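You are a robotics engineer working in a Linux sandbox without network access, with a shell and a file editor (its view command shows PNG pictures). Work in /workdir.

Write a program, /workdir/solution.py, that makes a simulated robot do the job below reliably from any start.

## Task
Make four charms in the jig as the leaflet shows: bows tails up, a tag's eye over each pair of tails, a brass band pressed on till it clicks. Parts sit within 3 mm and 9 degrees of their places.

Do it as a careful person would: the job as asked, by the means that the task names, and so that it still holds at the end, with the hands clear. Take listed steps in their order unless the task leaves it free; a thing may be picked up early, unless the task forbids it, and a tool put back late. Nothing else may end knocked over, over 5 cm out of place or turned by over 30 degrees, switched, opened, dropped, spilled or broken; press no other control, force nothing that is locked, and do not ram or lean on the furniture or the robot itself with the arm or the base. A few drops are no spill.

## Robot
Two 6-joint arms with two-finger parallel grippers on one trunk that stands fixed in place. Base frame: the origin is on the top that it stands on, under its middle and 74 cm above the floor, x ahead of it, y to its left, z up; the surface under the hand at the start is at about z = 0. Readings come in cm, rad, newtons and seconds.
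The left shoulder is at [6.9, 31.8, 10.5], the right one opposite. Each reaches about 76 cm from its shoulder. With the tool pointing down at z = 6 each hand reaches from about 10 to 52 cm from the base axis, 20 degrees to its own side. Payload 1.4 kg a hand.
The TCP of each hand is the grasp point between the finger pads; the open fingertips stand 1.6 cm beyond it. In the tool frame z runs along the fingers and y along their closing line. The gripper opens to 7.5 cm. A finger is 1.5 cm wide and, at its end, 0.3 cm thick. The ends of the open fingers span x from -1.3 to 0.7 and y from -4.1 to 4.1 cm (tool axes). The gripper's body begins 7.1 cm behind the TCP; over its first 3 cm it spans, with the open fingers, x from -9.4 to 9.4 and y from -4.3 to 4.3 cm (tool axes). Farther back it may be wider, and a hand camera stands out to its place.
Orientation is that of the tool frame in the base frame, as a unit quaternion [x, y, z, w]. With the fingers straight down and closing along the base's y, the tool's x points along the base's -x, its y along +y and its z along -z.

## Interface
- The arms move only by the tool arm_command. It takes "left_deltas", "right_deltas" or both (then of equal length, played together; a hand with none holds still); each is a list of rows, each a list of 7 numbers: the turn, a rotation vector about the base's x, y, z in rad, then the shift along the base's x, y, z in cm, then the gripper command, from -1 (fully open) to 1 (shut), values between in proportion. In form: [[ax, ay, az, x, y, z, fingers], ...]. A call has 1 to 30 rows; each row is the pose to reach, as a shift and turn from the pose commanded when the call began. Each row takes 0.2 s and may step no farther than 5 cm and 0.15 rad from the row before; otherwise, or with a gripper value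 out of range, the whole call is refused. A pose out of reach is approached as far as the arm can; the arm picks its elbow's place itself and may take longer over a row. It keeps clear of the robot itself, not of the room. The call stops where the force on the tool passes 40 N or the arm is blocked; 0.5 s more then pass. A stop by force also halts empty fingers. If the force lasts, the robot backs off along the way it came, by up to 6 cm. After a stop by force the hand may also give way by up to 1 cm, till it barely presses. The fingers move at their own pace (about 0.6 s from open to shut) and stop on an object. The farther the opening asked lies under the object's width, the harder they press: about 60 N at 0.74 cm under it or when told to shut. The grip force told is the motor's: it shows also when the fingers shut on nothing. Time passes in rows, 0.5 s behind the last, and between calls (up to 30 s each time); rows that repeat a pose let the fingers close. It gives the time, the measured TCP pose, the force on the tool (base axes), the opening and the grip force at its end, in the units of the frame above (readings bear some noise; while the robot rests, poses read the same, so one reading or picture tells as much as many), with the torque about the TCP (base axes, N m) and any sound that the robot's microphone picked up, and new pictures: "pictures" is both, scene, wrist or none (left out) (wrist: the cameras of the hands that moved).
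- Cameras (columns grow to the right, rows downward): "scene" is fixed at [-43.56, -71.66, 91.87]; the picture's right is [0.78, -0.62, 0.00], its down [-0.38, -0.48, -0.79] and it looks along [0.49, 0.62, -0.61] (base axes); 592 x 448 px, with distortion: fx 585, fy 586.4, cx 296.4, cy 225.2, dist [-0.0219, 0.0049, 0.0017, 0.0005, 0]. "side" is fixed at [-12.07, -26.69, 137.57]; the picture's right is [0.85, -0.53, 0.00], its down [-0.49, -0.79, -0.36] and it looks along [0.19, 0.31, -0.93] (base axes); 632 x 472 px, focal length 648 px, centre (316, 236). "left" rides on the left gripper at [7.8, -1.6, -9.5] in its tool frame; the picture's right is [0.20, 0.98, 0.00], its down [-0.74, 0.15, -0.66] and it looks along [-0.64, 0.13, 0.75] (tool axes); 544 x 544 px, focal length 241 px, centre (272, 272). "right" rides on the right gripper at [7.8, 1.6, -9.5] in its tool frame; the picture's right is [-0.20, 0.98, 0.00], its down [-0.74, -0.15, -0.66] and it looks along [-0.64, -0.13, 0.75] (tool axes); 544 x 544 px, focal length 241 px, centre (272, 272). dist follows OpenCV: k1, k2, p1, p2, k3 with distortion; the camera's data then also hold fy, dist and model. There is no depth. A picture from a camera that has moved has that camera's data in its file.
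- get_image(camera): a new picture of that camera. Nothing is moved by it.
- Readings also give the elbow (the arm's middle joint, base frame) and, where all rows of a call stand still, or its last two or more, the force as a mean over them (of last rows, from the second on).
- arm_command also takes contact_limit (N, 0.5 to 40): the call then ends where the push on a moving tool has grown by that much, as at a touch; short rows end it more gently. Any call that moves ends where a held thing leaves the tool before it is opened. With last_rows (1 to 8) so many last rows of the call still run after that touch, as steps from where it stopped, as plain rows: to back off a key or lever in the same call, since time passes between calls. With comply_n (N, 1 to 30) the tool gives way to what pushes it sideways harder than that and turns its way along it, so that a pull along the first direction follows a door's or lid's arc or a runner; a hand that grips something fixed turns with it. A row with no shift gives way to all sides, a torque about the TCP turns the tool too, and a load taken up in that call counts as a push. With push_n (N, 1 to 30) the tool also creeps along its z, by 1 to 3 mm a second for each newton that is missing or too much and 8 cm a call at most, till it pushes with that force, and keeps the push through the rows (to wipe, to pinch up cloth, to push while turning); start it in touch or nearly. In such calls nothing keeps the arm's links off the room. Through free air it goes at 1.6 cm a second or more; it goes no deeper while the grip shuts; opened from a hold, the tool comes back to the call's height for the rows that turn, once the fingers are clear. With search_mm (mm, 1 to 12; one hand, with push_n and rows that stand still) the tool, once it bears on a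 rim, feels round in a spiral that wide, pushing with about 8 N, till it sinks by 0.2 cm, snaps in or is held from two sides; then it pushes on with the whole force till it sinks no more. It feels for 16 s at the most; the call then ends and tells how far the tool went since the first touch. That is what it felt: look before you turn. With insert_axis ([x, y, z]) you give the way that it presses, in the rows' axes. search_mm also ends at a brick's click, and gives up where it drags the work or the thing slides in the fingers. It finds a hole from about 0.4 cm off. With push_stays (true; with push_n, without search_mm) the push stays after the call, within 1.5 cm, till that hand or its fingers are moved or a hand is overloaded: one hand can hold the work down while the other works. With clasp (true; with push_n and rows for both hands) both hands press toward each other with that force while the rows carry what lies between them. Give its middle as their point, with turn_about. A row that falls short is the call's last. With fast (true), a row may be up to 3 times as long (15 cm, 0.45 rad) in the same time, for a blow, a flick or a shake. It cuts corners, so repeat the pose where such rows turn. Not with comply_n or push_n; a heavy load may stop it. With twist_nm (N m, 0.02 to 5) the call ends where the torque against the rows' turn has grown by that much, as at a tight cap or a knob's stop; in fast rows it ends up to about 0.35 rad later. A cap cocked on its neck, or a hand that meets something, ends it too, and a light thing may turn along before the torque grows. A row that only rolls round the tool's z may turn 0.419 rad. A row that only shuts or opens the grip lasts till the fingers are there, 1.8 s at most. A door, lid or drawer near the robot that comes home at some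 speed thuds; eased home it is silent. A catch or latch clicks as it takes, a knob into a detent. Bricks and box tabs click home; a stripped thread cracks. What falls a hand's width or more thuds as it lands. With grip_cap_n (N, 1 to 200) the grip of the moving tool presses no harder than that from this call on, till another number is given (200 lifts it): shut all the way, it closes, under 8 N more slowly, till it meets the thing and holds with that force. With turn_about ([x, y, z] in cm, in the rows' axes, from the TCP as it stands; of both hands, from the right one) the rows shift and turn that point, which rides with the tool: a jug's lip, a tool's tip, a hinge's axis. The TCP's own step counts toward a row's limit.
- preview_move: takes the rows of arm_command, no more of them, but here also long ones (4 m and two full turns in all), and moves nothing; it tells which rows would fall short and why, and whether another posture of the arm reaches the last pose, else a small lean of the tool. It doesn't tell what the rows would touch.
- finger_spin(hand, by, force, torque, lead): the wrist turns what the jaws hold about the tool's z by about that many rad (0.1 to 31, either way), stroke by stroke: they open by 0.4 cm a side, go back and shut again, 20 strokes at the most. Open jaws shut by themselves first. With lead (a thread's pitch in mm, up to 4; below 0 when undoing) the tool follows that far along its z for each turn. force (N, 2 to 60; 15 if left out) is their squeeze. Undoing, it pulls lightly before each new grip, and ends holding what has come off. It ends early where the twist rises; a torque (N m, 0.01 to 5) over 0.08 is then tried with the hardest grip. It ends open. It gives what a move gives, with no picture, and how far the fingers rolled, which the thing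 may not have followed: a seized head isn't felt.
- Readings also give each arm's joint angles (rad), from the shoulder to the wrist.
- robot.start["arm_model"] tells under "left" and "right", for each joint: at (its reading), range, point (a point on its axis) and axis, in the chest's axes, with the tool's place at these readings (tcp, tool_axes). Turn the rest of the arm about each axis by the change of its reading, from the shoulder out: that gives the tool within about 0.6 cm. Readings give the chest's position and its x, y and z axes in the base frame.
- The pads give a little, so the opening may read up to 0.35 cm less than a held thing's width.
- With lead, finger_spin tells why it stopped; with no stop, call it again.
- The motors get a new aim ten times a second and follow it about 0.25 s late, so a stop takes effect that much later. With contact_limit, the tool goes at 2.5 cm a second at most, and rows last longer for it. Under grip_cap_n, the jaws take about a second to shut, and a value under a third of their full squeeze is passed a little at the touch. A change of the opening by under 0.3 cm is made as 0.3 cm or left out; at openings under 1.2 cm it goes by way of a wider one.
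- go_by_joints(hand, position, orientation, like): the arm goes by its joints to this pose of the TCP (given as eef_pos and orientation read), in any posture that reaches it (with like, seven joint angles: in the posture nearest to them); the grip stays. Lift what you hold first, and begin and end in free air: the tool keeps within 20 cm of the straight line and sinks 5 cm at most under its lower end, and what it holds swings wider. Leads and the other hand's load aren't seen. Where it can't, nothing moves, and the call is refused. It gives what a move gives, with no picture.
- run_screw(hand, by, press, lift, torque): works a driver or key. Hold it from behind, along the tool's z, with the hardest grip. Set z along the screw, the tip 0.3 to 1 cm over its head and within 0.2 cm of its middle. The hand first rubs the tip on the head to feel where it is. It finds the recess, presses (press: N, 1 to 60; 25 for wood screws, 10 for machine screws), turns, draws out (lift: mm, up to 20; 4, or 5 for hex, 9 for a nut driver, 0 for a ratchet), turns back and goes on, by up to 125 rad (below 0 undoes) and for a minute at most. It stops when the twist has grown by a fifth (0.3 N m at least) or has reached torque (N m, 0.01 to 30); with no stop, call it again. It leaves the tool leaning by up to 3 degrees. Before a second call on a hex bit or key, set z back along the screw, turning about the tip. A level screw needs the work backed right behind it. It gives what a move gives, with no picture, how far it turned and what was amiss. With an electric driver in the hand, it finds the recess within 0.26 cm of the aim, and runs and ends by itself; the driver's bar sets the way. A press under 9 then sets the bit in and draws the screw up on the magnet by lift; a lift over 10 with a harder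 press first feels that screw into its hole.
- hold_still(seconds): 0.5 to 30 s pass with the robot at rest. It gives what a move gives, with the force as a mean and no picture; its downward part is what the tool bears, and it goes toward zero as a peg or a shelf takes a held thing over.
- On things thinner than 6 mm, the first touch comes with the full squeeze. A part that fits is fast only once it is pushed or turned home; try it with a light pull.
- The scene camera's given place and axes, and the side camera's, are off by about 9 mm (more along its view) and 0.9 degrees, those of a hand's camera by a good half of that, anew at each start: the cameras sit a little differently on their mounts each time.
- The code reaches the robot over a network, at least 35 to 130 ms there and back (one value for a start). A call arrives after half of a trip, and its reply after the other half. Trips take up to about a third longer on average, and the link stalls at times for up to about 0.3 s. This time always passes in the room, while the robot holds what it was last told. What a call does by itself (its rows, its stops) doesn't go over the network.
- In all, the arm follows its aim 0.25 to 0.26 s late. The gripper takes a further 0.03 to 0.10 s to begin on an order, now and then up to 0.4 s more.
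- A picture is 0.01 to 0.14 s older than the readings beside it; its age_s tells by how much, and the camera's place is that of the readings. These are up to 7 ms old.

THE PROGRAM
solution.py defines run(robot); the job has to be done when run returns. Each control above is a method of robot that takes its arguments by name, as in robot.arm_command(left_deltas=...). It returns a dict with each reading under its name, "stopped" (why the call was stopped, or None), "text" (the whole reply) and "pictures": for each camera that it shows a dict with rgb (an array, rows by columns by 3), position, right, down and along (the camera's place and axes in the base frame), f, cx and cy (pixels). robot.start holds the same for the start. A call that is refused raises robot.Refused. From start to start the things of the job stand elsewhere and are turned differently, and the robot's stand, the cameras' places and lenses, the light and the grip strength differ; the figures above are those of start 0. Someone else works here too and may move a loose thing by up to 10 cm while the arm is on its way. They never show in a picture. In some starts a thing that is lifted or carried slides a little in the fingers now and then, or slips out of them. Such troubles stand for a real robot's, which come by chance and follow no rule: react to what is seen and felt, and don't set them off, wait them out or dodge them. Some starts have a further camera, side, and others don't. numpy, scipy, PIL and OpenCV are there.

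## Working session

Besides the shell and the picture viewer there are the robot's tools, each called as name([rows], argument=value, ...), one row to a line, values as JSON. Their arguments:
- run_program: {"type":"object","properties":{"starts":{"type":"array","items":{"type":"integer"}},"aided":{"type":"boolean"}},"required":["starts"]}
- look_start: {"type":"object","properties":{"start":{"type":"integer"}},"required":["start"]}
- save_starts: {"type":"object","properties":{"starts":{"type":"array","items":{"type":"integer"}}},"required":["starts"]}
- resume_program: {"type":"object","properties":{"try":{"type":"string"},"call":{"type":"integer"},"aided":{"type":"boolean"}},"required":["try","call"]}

Start 0 reads:
time: 0.0
left_eef_pos: [18.86, 62.84, 11.64]
left_orientation: [-0.001, 1.0, 0.008, -0.002]
left_contact_force: [-0.2, -0.3, -0.3]
left_torque: [-0.02, -0.02, -0.02]
left_finger_gap: 7.51
left_finger_force: 0.0
left_joint angles: [-1.082, 0.372, 0.0, 1.417, 1.34, 1.581, -1.08]
left_elbow: [11.38, 40.2, 35.09]
right_eef_pos: [39.7, -29.68, 12.22]
right_orientation: [0.001, 1.0, 0.002, -0.012]
right_contact_force: [-0.4, 0.6, -0.8]
right_torque: [-0.01, -0.01, -0.03]
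right_finger_gap: 7.51
right_finger_force: 0.1
right_joint angles: [0.007, 0.452, 0.0, 1.285, 1.429, 1.567, 0.009]
right_elbow: [19.51, -29.9, 34.31]
chest position: [-0.0, -0.01, 10.49]
chest axes: [[1.0, 0.0, 0.0], [0.0, 1.0, 0.0], [0.0, 0.0, 1.0]]
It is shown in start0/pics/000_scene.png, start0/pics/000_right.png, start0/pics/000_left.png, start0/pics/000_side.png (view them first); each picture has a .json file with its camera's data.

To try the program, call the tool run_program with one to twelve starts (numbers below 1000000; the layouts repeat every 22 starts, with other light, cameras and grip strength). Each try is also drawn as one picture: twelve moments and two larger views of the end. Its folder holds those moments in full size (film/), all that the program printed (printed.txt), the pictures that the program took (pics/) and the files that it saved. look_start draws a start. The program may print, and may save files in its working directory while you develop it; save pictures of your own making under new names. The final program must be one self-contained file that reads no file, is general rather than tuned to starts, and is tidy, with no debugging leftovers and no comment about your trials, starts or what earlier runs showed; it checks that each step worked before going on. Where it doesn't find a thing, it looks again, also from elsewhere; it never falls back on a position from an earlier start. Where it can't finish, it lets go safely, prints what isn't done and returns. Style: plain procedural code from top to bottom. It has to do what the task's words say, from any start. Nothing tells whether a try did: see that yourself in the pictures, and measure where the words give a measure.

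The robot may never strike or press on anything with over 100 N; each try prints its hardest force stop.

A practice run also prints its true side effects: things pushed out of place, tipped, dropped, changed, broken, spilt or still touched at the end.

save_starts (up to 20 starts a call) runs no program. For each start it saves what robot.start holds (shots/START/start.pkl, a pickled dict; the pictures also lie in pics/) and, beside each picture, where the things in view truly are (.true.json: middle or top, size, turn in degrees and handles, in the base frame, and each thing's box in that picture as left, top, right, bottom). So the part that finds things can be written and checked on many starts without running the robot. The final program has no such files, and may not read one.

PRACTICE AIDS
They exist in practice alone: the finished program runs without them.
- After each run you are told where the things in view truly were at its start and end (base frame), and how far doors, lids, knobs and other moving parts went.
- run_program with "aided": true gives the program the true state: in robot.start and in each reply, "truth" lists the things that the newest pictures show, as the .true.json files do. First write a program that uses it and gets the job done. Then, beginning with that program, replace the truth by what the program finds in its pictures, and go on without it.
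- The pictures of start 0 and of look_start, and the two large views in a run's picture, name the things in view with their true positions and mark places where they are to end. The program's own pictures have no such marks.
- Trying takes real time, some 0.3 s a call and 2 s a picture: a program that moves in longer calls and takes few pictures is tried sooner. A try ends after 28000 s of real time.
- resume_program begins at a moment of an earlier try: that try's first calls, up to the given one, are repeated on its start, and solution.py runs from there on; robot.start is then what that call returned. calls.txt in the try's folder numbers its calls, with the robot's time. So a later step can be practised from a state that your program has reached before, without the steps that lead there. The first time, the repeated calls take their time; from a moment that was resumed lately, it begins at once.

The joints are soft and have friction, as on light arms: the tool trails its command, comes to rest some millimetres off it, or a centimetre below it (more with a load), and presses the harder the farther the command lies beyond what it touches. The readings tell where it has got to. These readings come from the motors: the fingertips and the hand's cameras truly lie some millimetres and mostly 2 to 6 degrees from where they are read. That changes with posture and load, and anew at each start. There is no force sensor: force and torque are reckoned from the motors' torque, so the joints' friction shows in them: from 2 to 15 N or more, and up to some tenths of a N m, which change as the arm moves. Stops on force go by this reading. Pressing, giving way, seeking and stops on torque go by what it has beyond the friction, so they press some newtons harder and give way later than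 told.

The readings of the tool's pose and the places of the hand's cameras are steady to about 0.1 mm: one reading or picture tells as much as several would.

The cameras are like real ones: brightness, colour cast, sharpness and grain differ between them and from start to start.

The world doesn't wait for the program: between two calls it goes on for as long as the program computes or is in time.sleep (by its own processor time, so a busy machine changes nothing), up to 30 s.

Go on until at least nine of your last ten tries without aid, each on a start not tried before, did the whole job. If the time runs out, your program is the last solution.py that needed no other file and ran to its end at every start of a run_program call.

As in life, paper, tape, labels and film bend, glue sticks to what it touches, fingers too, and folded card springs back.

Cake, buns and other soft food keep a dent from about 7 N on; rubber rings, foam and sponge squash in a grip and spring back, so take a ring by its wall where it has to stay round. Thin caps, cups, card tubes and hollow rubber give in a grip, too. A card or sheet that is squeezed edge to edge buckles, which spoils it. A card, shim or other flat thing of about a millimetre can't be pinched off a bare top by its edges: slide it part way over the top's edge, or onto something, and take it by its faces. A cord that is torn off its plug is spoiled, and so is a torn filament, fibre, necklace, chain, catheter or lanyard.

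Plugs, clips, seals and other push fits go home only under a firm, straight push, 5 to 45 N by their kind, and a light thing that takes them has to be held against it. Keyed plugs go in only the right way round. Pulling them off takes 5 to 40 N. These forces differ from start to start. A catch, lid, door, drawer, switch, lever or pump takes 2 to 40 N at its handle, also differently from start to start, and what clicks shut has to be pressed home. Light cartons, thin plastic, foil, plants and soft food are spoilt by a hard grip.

```bash
cd /workdir; ls -laR . | head -50; cat start0/pics/*.json; nproc; free -g; python3 -c "import cv2, scipy, numpy; print(cv2.__version__, scipy.__version__, numpy.__version__)"; pip list 2>/dev/null
```

```text
.:
total 16
drwxr-xr-x  4 agent agent 4096 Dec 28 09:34 .
drwxr-xr-x 22 root  root  4096 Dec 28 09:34 ..
drwxr-xr-x  2 agent agent 4096 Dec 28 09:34 pics
drwxr-xr-x  3 agent agent 4096 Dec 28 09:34 start0

./pics:
total 8
drwxr-xr-x 2 agent agent 4096 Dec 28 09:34 .
drwxr-xr-x 4 agent agent 4096 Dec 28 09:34 ..

./start0:
total 12
drwxr-xr-x 3 agent agent 4096 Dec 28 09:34 .
drwxr-xr-x 4 agent agent 4096 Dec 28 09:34 ..
drwxr-xr-x 2 agent agent 4096 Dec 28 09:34 pics

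./start0/pics:
total 1508
drwxr-xr-x 2 agent agent   4096 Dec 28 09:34 .
drwxr-xr-x 3 agent agent   4096 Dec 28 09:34 ..
-rw-r--r-- 1 agent agent    194 Jan  1  1970 000_left.json
-rw-r--r-- 1 agent agent 400833 Jan  1  1970 000_left.png
-rw-r--r-- 1 agent agent    196 Jan  1  1970 000_right.json
-rw-r--r-- 1 agent agent 279061 Jan  1  1970 000_right.png
-rw-r--r-- 1 agent agent    273 Jan  1  1970 000_scene.json
-rw-r--r-- 1 agent agent 374303 Jan  1  1970 000_scene.png
-rw-r--r-- 1 agent agent    195 Jan  1  1970 000_side.json
-rw-r--r-- 1 agent agent 455637 Jan  1  1970 000_side.png
{"position": [11.16, 61.0, 21.16], "right": [-0.2046, 0.9787, 0.0167], "down": [0.7408, 0.1437, 0.6562], "along": [0.6398, 0.1466, -0.7544], "f": 240.7, "cx": 272.0, "cy": 272.0, "age_s": 0.042}{"position": [32.09, -28.19, 21.83], "right": [0.2039, 0.979, -0.0022], "down": [0.7543, -0.1557, 0.6377], "along": [0.624, -0.1317, -0.7703], "f": 240.7, "cx": 272.0, "cy": 272.0, "age_s": 0.043}{"position": [-43.56, -71.66, 91.87], "right": [0.7807, -0.6249, 0.0], "down": [-0.3828, -0.4784, -0.7903], "along": [0.4938, 0.617, -0.6127], "f": 585.0, "cx": 296.4, "cy": 225.2, "fy": 586.4, "dist": [-0.0219, 0.0049, 0.0017, 0.0005, 0], "model": "radial", "age_s": 0.04}{"position": [-12.07, -26.69, 137.57], "right": [0.848, -0.53, 0.0], "down": [-0.4938, -0.7901, -0.3633], "along": [0.1925, 0.3081, -0.9317], "f": 648.4, "cx": 316.0, "cy": 236.0, "age_s": 0.075}2
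               total        used        free      shared  buff/cache   available
Mem:               3           0           3           0           0           3
Swap:              0           0           0
4.12.0 1.16.1 2.3.5
```

View /workdir/start0/pics/000_scene.png

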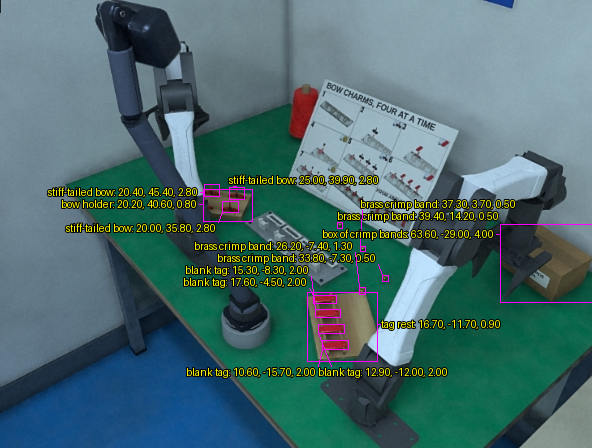

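View /workdir/start0/pics/000_right.png

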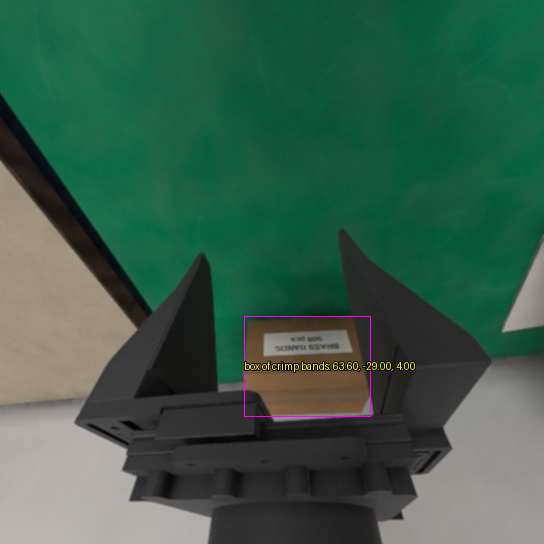

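View /workdir/start0/pics/000_left.png

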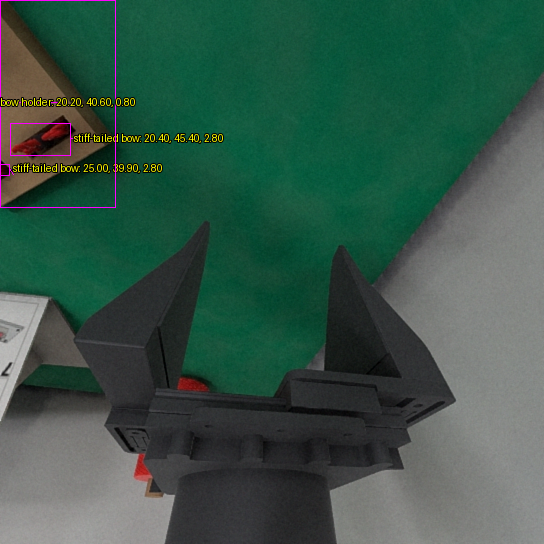

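View /workdir/start0/pics/000_side.png

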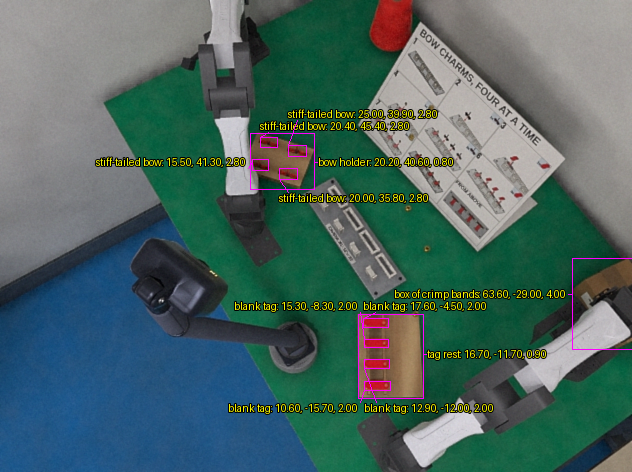

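save_starts(starts=[0,1,2,3,4,5,6,7,8,9,10,11,12,13,14,15,16,17,18,19])

```text
shots/0: start.pkl, pics/000_scene.true.json, pics/000_right.true.json, pics/000_left.true.json, pics/000_side.true.json
shots/1: start.pkl, pics/000_scene.true.json, pics/000_right.true.json, pics/000_left.true.json, pics/000_side.true.json
shots/2: start.pkl, pics/000_scene.true.json, pics/000_right.true.json, pics/000_left.true.json, pics/000_side.true.json
shots/3: start.pkl, pics/000_scene.true.json, pics/000_right.true.json, pics/000_left.true.json, pics/000_side.true.json
shots/4: start.pkl, pics/000_scene.true.json, pics/000_right.true.json, pics/000_left.true.json, pics/000_side.true.json
shots/5: start.pkl, pics/000_scene.true.json, pics/000_right.true.json, pics/000_left.true.json, pics/000_side.true.json
shots/6: start.pkl, pics/000_scene.true.json, pics/000_right.true.json, pics/000_left.true.json, pics/000_side.true.json
shots/7: start.pkl, pics/000_scene.true.json, pics/000_right.true.json, pics/000_left.true.json, pics/000_side.true.json
shots/8: start.pkl, pics/000_scene.true.json, pics/000_right.true.json, pics/000_left.true.json, pics/000_side.true.json
shots/9: start.pkl, pics/000_scene.true.json, pics/000_right.true.json, pics/000_left.true.json, pics/000_side.true.json
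shots/10: start.pkl, pics/000_scene.true.json, pics/000_right.true.json, pics/000_left.true.json, pics/000_side.true.json
shots/11: start.pkl, pics/000_scene.true.json, pics/000_right.true.json, pics/000_left.true.json, pics/000_side.true.json
shots/12: start.pkl, pics/000_scene.true.json, pics/000_right.true.json, pics/000_left.true.json, pics/000_side.true.json
shots/13: start.pkl, pics/000_scene.true.json, pics/000_right.true.json, pics/000_left.true.json, pics/000_side.true.json
shots/14: start.pkl, pics/000_scene.true.json, pics/000_right.true.json, pics/000_left.true.json, pics/000_side.true.json
shots/15: start.pkl, pics/000_scene.true.json, pics/000_right.true.json, pics/000_left.true.json, pics/000_side.true.json
shots/16: start.pkl, pics/000_scene.true.json, pics/000_right.true.json, pics/000_left.true.json, pics/000_side.true.json
shots/17: start.pkl, pics/000_scene.true.json, pics/000_right.true.json, pics/000_left.true.json, pics/000_side.true.json
shots/18: start.pkl, pics/000_scene.true.json, pics/000_right.true.json, pics/000_left.true.json, pics/000_side.true.json
shots/19: start.pkl, pics/000_scene.true.json, pics/000_right.true.json, pics/000_left.true.json, pics/000_side.true.json
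```

```bash
cd /workdir; ls -la shots/0 shots/0/pics; cat shots/0/pics/000_side.true.json; echo; cat shots/0/pics/000_scene.true.json; python3 -c "
import pickle
d=pickle.load(open('shots/0/start.pkl','rb'))
for k,v in d.items():
    if k=='pictures':
        for c,p in v.items(): print(c,{a:(b if a!='rgb' else b.shape) for a,b in p.items()})
    else: print(k,repr(v))
"
```

```text
shots/0:
total 3404
drwxr-xr-x  3 agent agent    4096 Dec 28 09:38 .
drwxr-xr-x 22 agent agent    4096 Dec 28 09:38 ..
drwxr-xr-x  2 agent agent    4096 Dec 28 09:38 pics
-rw-r--r--  1 agent agent 3471356 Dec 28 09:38 start.pkl

shots/0/pics:
total 1588
drwxr-xr-x 2 agent agent   4096 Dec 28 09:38 .
drwxr-xr-x 3 agent agent   4096 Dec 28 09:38 ..
-rw-r--r-- 1 agent agent    194 Jan  1  1970 000_left.json
-rw-r--r-- 1 agent agent 430708 Jan  1  1970 000_left.png
-rw-r--r-- 1 agent agent   2097 Jan  1  1970 000_left.true.json
-rw-r--r-- 1 agent agent    196 Jan  1  1970 000_right.json
-rw-r--r-- 1 agent agent 298896 Jan  1  1970 000_right.png
-rw-r--r-- 1 agent agent   2049 Jan  1  1970 000_right.true.json
-rw-r--r-- 1 agent agent    273 Jan  1  1970 000_scene.json
-rw-r--r-- 1 agent agent 377279 Jan  1  1970 000_scene.png
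-rw-r--r-- 1 agent agent   2426 Jan  1  1970 000_scene.true.json
-rw-r--r-- 1 agent agent    195 Jan  1  1970 000_side.json
-rw-r--r-- 1 agent agent 470054 Jan  1  1970 000_side.png
-rw-r--r-- 1 agent agent   2339 Jan  1  1970 000_side.true.json
{"time_s": 0.0, "things": [{"name": "stiff-tailed bow", "centre": [15.5, 41.3, 2.8], "size": [4.6, 0.8, 4.0], "yaw": -50.0, "tilt": 0, "foot_top_z": [0.8, 4.8], "box": [252, 159, 268, 170]}, {"name": "blank tag", "centre": [17.6, -4.5, 2.0], "size": [5.2, 1.8, 0.3], "yaw": -32.0, "tilt": 0, "foot_top_z": [1.8, 2.1], "box": [363, 318, 388, 327]}, {"name": "stiff-tailed bow", "centre": [20.0, 35.8, 2.8], "size": [4.6, 0.8, 4.0], "yaw": -50.0, "tilt": 0, "foot_top_z": [0.8, 4.8], "box": [279, 168, 297, 179]}, {"name": "blank tag", "centre": [15.3, -8.3, 2.0], "size": [5.2, 1.8, 0.3], "yaw": -32.0, "tilt": 0, "foot_top_z": [1.8, 2.1], "box": [364, 339, 388, 347]}, {"name": "stiff-tailed bow", "centre": [20.4, 45.4, 2.8], "size": [4.6, 0.8, 4.0], "yaw": -50.0, "tilt": 0, "foot_top_z": [0.8, 4.8], "box": [260, 137, 277, 147]}, {"name": "blank tag", "centre": [12.9, -12.0, 2.0], "size": [5.2, 1.8, 0.3], "yaw": -32.0, "tilt": 0, "foot_top_z": [1.8, 2.1], "box": [364, 359, 389, 368]}, {"name": "stiff-tailed bow", "centre": [25.0, 39.9, 2.8], "size": [4.6, 0.8, 4.0], "yaw": -50.0, "tilt": 0, "foot_top_z": [0.8, 4.8], "box": [288, 145, 306, 156]}, {"name": "blank tag", "centre": [10.6, -15.7, 2.0], "size": [5.2, 1.8, 0.3], "yaw": -32.0, "tilt": 0, "foot_top_z": [1.8, 2.1], "box": [364, 381, 390, 390]}, {"name": "brass crimp band", "centre": [33.8, -7.3, 0.5], "size": [1.2, 1.2, 1.0], "yaw": 39.0, "tilt": 0, "foot_top_z": [0.0, 1.0]}, {"name": "brass crimp band", "centre": [26.2, -7.4, 1.3], "size": [1.2, 1.2, 1.0], "yaw": -97.0, "tilt": 0,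 "foot_top_z": [0.8, 1.8]}, {"name": "brass crimp band", "centre": [39.4, 14.2, 0.5], "size": [1.2, 1.2, 1.0], "yaw": 19.0, "tilt": 0, "foot_top_z": [0.0, 1.0]}, {"name": "brass crimp band", "centre": [37.3, 3.7, 0.5], "size": [1.2, 1.2, 1.0], "yaw": 178.0, "tilt": 0, "foot_top_z": [0.0, 1.0]}, {"name": "bow holder", "centre": [20.2, 40.6, 0.8], "size": [14.4, 10.4, 1.6], "yaw": -50.0, "tilt": 0, "foot_top_z": [0.0, 1.6], "box": [250, 133, 314, 189]}, {"name": "box of crimp bands", "centre": [63.6, -29.0, 4.0], "size": [15.0, 11.0, 8.0], "yaw": -96.0, "tilt": 0, "foot_top_z": [0.0, 8.0], "box": [572, 258, 632, 349]}, {"name": "tag rest", "centre": [16.7, -11.7, 0.9], "size": [17.6, 13.2, 1.8], "yaw": -122.0, "tilt": 0, "foot_top_z": [0.0, 1.8], "box": [358, 314, 423, 398]}]}
{"time_s": 0.0, "things": [{"name": "stiff-tailed bow", "centre": [15.5, 41.3, 2.8], "size": [4.6, 0.8, 4.0], "yaw": -50.0, "tilt": 0, "foot_top_z": [0.8, 4.8]}, {"name": "blank tag", "centre": [17.6, -4.5, 2.0], "size": [5.2, 1.8, 0.3], "yaw": -32.0, "tilt": 0, "foot_top_z": [1.8, 2.1], "box": [313, 295, 336, 303]}, {"name": "stiff-tailed bow", "centre": [20.0, 35.8, 2.8], "size": [4.6, 0.8, 4.0], "yaw": -50.0, "tilt": 0, "foot_top_z": [0.8, 4.8], "box": [222, 201, 238, 212]}, {"name": "blank tag", "centre": [15.3, -8.3, 2.0], "size": [5.2, 1.8, 0.3], "yaw": -32.0, "tilt": 0, "foot_top_z": [1.8, 2.1], "box": [315, 309, 340, 317]}, {"name": "stiff-tailed bow", "centre": [20.4, 45.4, 2.8], "size": [4.6, 0.8, 4.0], "yaw": -50.0, "tilt": 0, "foot_top_z": [0.8, 4.8], "box": [204, 184, 219, 196]}, {"name": "blank tag", "centre": [12.9, -12.0, 2.0], "size": [5.2, 1.8, 0.3], "yaw": -32.0, "tilt": 0, "foot_top_z": [1.8, 2.1], "box": [318, 324, 344, 333]}, {"name": "stiff-tailed bow", "centre": [25.0, 39.9, 2.8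], "size": [4.6, 0.8, 4.0], "yaw": -50.0, "tilt": 0, "foot_top_z": [0.8, 4.8], "box": [229, 187, 244, 199]}, {"name": "blank tag", "centre": [10.6, -15.7, 2.0], "size": [5.2, 1.8, 0.3], "yaw": -32.0, "tilt": 0, "foot_top_z": [1.8, 2.1], "box": [322, 340, 348, 349]}, {"name": "brass crimp band", "centre": [33.8, -7.3, 0.5], "size": [1.2, 1.2, 1.0], "yaw": 39.0, "tilt": 0, "foot_top_z": [0.0, 1.0], "box": [382, 275, 388, 281]}, {"name": "brass crimp band", "centre": [26.2, -7.4, 1.3], "size": [1.2, 1.2, 1.0], "yaw": -97.0, "tilt": 0, "foot_top_z": [0.8, 1.8], "box": [359, 287, 365, 294]}, {"name": "brass crimp band", "centre": [39.4, 14.2, 0.5], "size": [1.2, 1.2, 1.0], "yaw": 19.0, "tilt": 0, "foot_top_z": [0.0, 1.0], "box": [337, 222, 342, 228]}, {"name": "brass crimp band", "centre": [37.3, 3.7, 0.5], "size": [1.2, 1.2, 1.0], "yaw": 178.0, "tilt": 0, "foot_top_z": [0.0, 1.0], "box": [360, 246, 365, 251]}, {"name": "bow holder", "centre": [20.2, 40.6, 0.8], "size": [14.4, 10.4, 1.6], "yaw": -50.0, "tilt": 0, "foot_top_z": [0.0, 1.6], "box": [203, 189, 252, 221]}, {"name": "box of crimp bands", "centre": [63.6, -29.0, 4.0], "size": [15.0, 11.0, 8.0], "yaw": -96.0, "tilt": 0, "foot_top_z": [0.0, 8.0], "box": [500, 224, 593, 302]}, {"name": "tag rest", "centre": [16.7, -11.7, 0.9], "size": [17.6, 13.2, 1.8], "yaw": -122.0, "tilt": 0, "foot_top_z": [0.0, 1.8], "box": [307, 292, 377, 361]}]}stopped None
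text 'time: 0.0\nleft_eef_pos: [18.86, 62.84, 11.64]\nleft_orientation: [-0.001, 1.0, 0.008, -0.002]\nleft_contact_force: [-0.2, -0.3, -0.3]\nleft_torque: [-0.02, -0.02, -0.02]\nleft_finger_gap: 7.51\nleft_finger_force: 0.0\nleft_joint angles: [-1.082, 0.372, 0.0, 1.417, 1.34, 1.581, -1.08]\nleft_elbow: [11.38, 40.2, 35.09]\nright_eef_pos: [39.7, -29.68, 12.22]\nright_orientation: [0.001, 1.0, 0.002, -0.012]\nright_contact_force: [-0.4, 0.6, -0.8]\nright_torque: [-0.01, -0.01, -0.03]\nright_finger_gap: 7.51\nright_finger_force: 0.1\nright_joint angles: [0.007, 0.452, 0.0, 1.285, 1.429, 1.567, 0.009]\nright_elbow: [19.51, -29.9, 34.31]\nchest position: [-0.0, -0.01, 10.49]\nchest axes: [[1.0, 0.0, 0.0], [0.0, 1.0, 0.0], [0.0, 0.0, 1.0]]'
time 0.0
left_eef_pos [18.86, 62.84, 11.64]
left_orientation [-0.001, 1.0, 0.008, -0.002]
left_contact_force [-0.2, -0.3, -0.3]
left_torque [-0.02, -0.02, -0.02]
left_finger_gap 7.51
left_finger_force 0.0
left_joint angles [-1.082, 0.372, 0.0, 1.417, 1.34, 1.581, -1.08]
left_elbow [11.38, 40.2, 35.09]
right_eef_pos [39.7, -29.68, 12.22]
right_orientation [0.001, 1.0, 0.002, -0.012]
right_contact_force [-0.4, 0.6, -0.8]
right_torque [-0.01, -0.01, -0.03]
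right_finger_gap 7.51
right_finger_force 0.1
right_joint angles [0.007, 0.452, 0.0, 1.285, 1.429, 1.567, 0.009]
right_elbow [19.51, -29.9, 34.31]
chest position [-0.0, -0.01, 10.49]
chest axes [[1.0, 0.0, 0.0], [0.0, 1.0, 0.0], [0.0, 0.0, 1.0]]
scene {'position': array([-43.56, -71.66,  91.87]), 'right': array([ 0.7807, -0.6249,  0.    ]), 'down': array([-0.3828, -0.4784, -0.7903]), 'along': array([ 0.4938,  0.617 , -0.6127]), 'f': 585.0, 'cx': 296.4, 'cy': 225.2, 'fy': 586.4, 'dist': array([-0.0219,  0.0049,  0.0017,  0.0005,  0.    ]), 'model': 'radial', 'age_s': 0.04, 'rgb': (448, 592, 3)}
right {'position': array([ 32.09, -28.19,  21.83]), 'right': array([ 0.2039,  0.979 , -0.0022]), 'down': array([ 0.7543, -0.1557,  0.6377]), 'along': array([ 0.624 , -0.1317, -0.7703]), 'f': 240.7, 'cx': 272.0, 'cy': 272.0, 'age_s': 0.043, 'rgb': (544, 544, 3)}
left {'position': array([11.16, 61.  , 21.16]), 'right': array([-0.2046,  0.9787,  0.0167]), 'down': array([0.7408, 0.1437, 0.6562]), 'along': array([ 0.6398,  0.1466, -0.7544]), 'f': 240.7, 'cx': 272.0, 'cy': 272.0, 'age_s': 0.042, 'rgb': (544, 544, 3)}
side {'position': array([-12.07, -26.69, 137.57]), 'right': array([ 0.848, -0.53 ,  0.   ]), 'down': array([-0.4938, -0.7901, -0.3633]), 'along': array([ 0.1925,  0.3081, -0.9317]), 'f': 648.4, 'cx': 316.0, 'cy': 236.0, 'age_s': 0.075, 'rgb': (472, 632, 3)}
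arm_model {'left': {'at': [-1.0821, 0.37193, 0.0, 1.41738, 1.33971, 1.58197, -1.08036], 'range': [[-2.58309, 3.01942], [-1.53589, 2.05949], [0.0, 0.0], [0.03491, 3.05433], [-1.53589, 1.53589], [0.03491, 3.10669], [-2.05949, 2.05949]], 'point': [[6.0, 30.0, -4.09], [6.94, 31.76, 0.0], [6.94, 31.76, 0.0], [11.45, 40.23, 24.6], [23.29, 62.5, 25.15], [25.18, 66.07, 17.8], [23.31, 62.64, 14.22]], 'axis': [[0.0, 0.0, -1.0], [-0.8829, 0.4695, 0.0], [0.0, 0.0, 0.0], [-0.8829, 0.4695, 0.0], [-0.8829, 0.4695, 0.0], [0.4695, 0.8828, 0.0127], [0.0039, -0.0164, 0.9999]], 'slides': [False, False, False, False, False, False, False], 'tcp': [18.86, 62.85, 1.14], 'tool_axes': [[-1.0, -0.0017, 0.0039], [-0.0017, 0.9999, 0.0164], [-0.0039, 0.0164, -0.9999]]}, 'right': {'at': [0.00681, 0.45204, 0.0, 1.28456, 1.4296, 1.56765, 0.00803], 'range': [[-2.58309, 3.01942], [-1.53589, 2.05949], [0.0, 0.0], [0.03491, 3.05433], [-1.53589, 1.53589], [0.03491, 3.10669], [-2.05949, 2.05949]], 'point': [[6.0, -30.0, -4.09], [8.0, -29.98, 0.0], [8.0, -29.98, 0.0], [19.53, -29.9, 23.75], [44.69, -29.73, 25.62], [48.45, -29.71, 18.13], [44.42, -29.73, 14.7]], 'axis': [[0.0, 0.0, 1.0], [-0.0069, 1.0, 0.0], [0.0, 0.0, 0.0], [-0.0069, 1.0, 0.0], [-0.0069, 1.0, 0.0], [-0.9997, -0.0069, 0.0247], [-0.0247, 0.003, -0.9997]], 'slides': [False, False, False, False, False, False, False], 'tcp': [39.69, -29.68, 1.71], 'tool_axes': [[-0.9997, 0.0011, 0.0247], [0.0012, 1.0, 0.003], [-0.0247, 0.003, -0.9997]]}}
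```

```bash
cd /workdir; mkdir -p v; cat > montage.py <<'E'
import sys, cv2, numpy as np
def montage(files, cols, out, scale=1.0):
    ims=[cv2.imread(f) if isinstance(f,str) else f for f in files]
    ims=[cv2.resize(i,None,fx=scale,fy=scale,interpolation=cv2.INTER_CUBIC if scale>1 else cv2.INTER_AREA) for i in ims]
    h=max(i.shape[0] for i in ims); w=max(i.shape[1] for i in ims)
    rows=(len(ims)+cols-1)//cols
    M=np.zeros((rows*h,cols*w,3),np.uint8)
    for k,i in enumerate(ims):
        M[k//cols*h:k//cols*h+i.shape[0],k%cols*w:k%cols*w+i.shape[1]]=i
    cv2.imwrite(out,M)
if __name__=='__main__':
    montage(sys.argv[4:],int(sys.argv[2]),sys.argv[1],float(sys.argv[3]))
E
python3 montage.py v/a.png 3 1 shots/{0,1,2,3,4,5,6,7,8}/pics/000_scene.png
python3 montage.py v/b.png 3 1 shots/{9,10,11,12,13,14,15,16,17}/pics/000_scene.png
python3 -c "
import cv2
i=cv2.imread('shots/0/pics/000_side.png')[10:420,230:580]
cv2.imwrite('v/c.png',cv2.resize(i,None,fx=3.5,fy=3.5,interpolation=cv2.INTER_CUBIC))"
```

```text
(no output)
```

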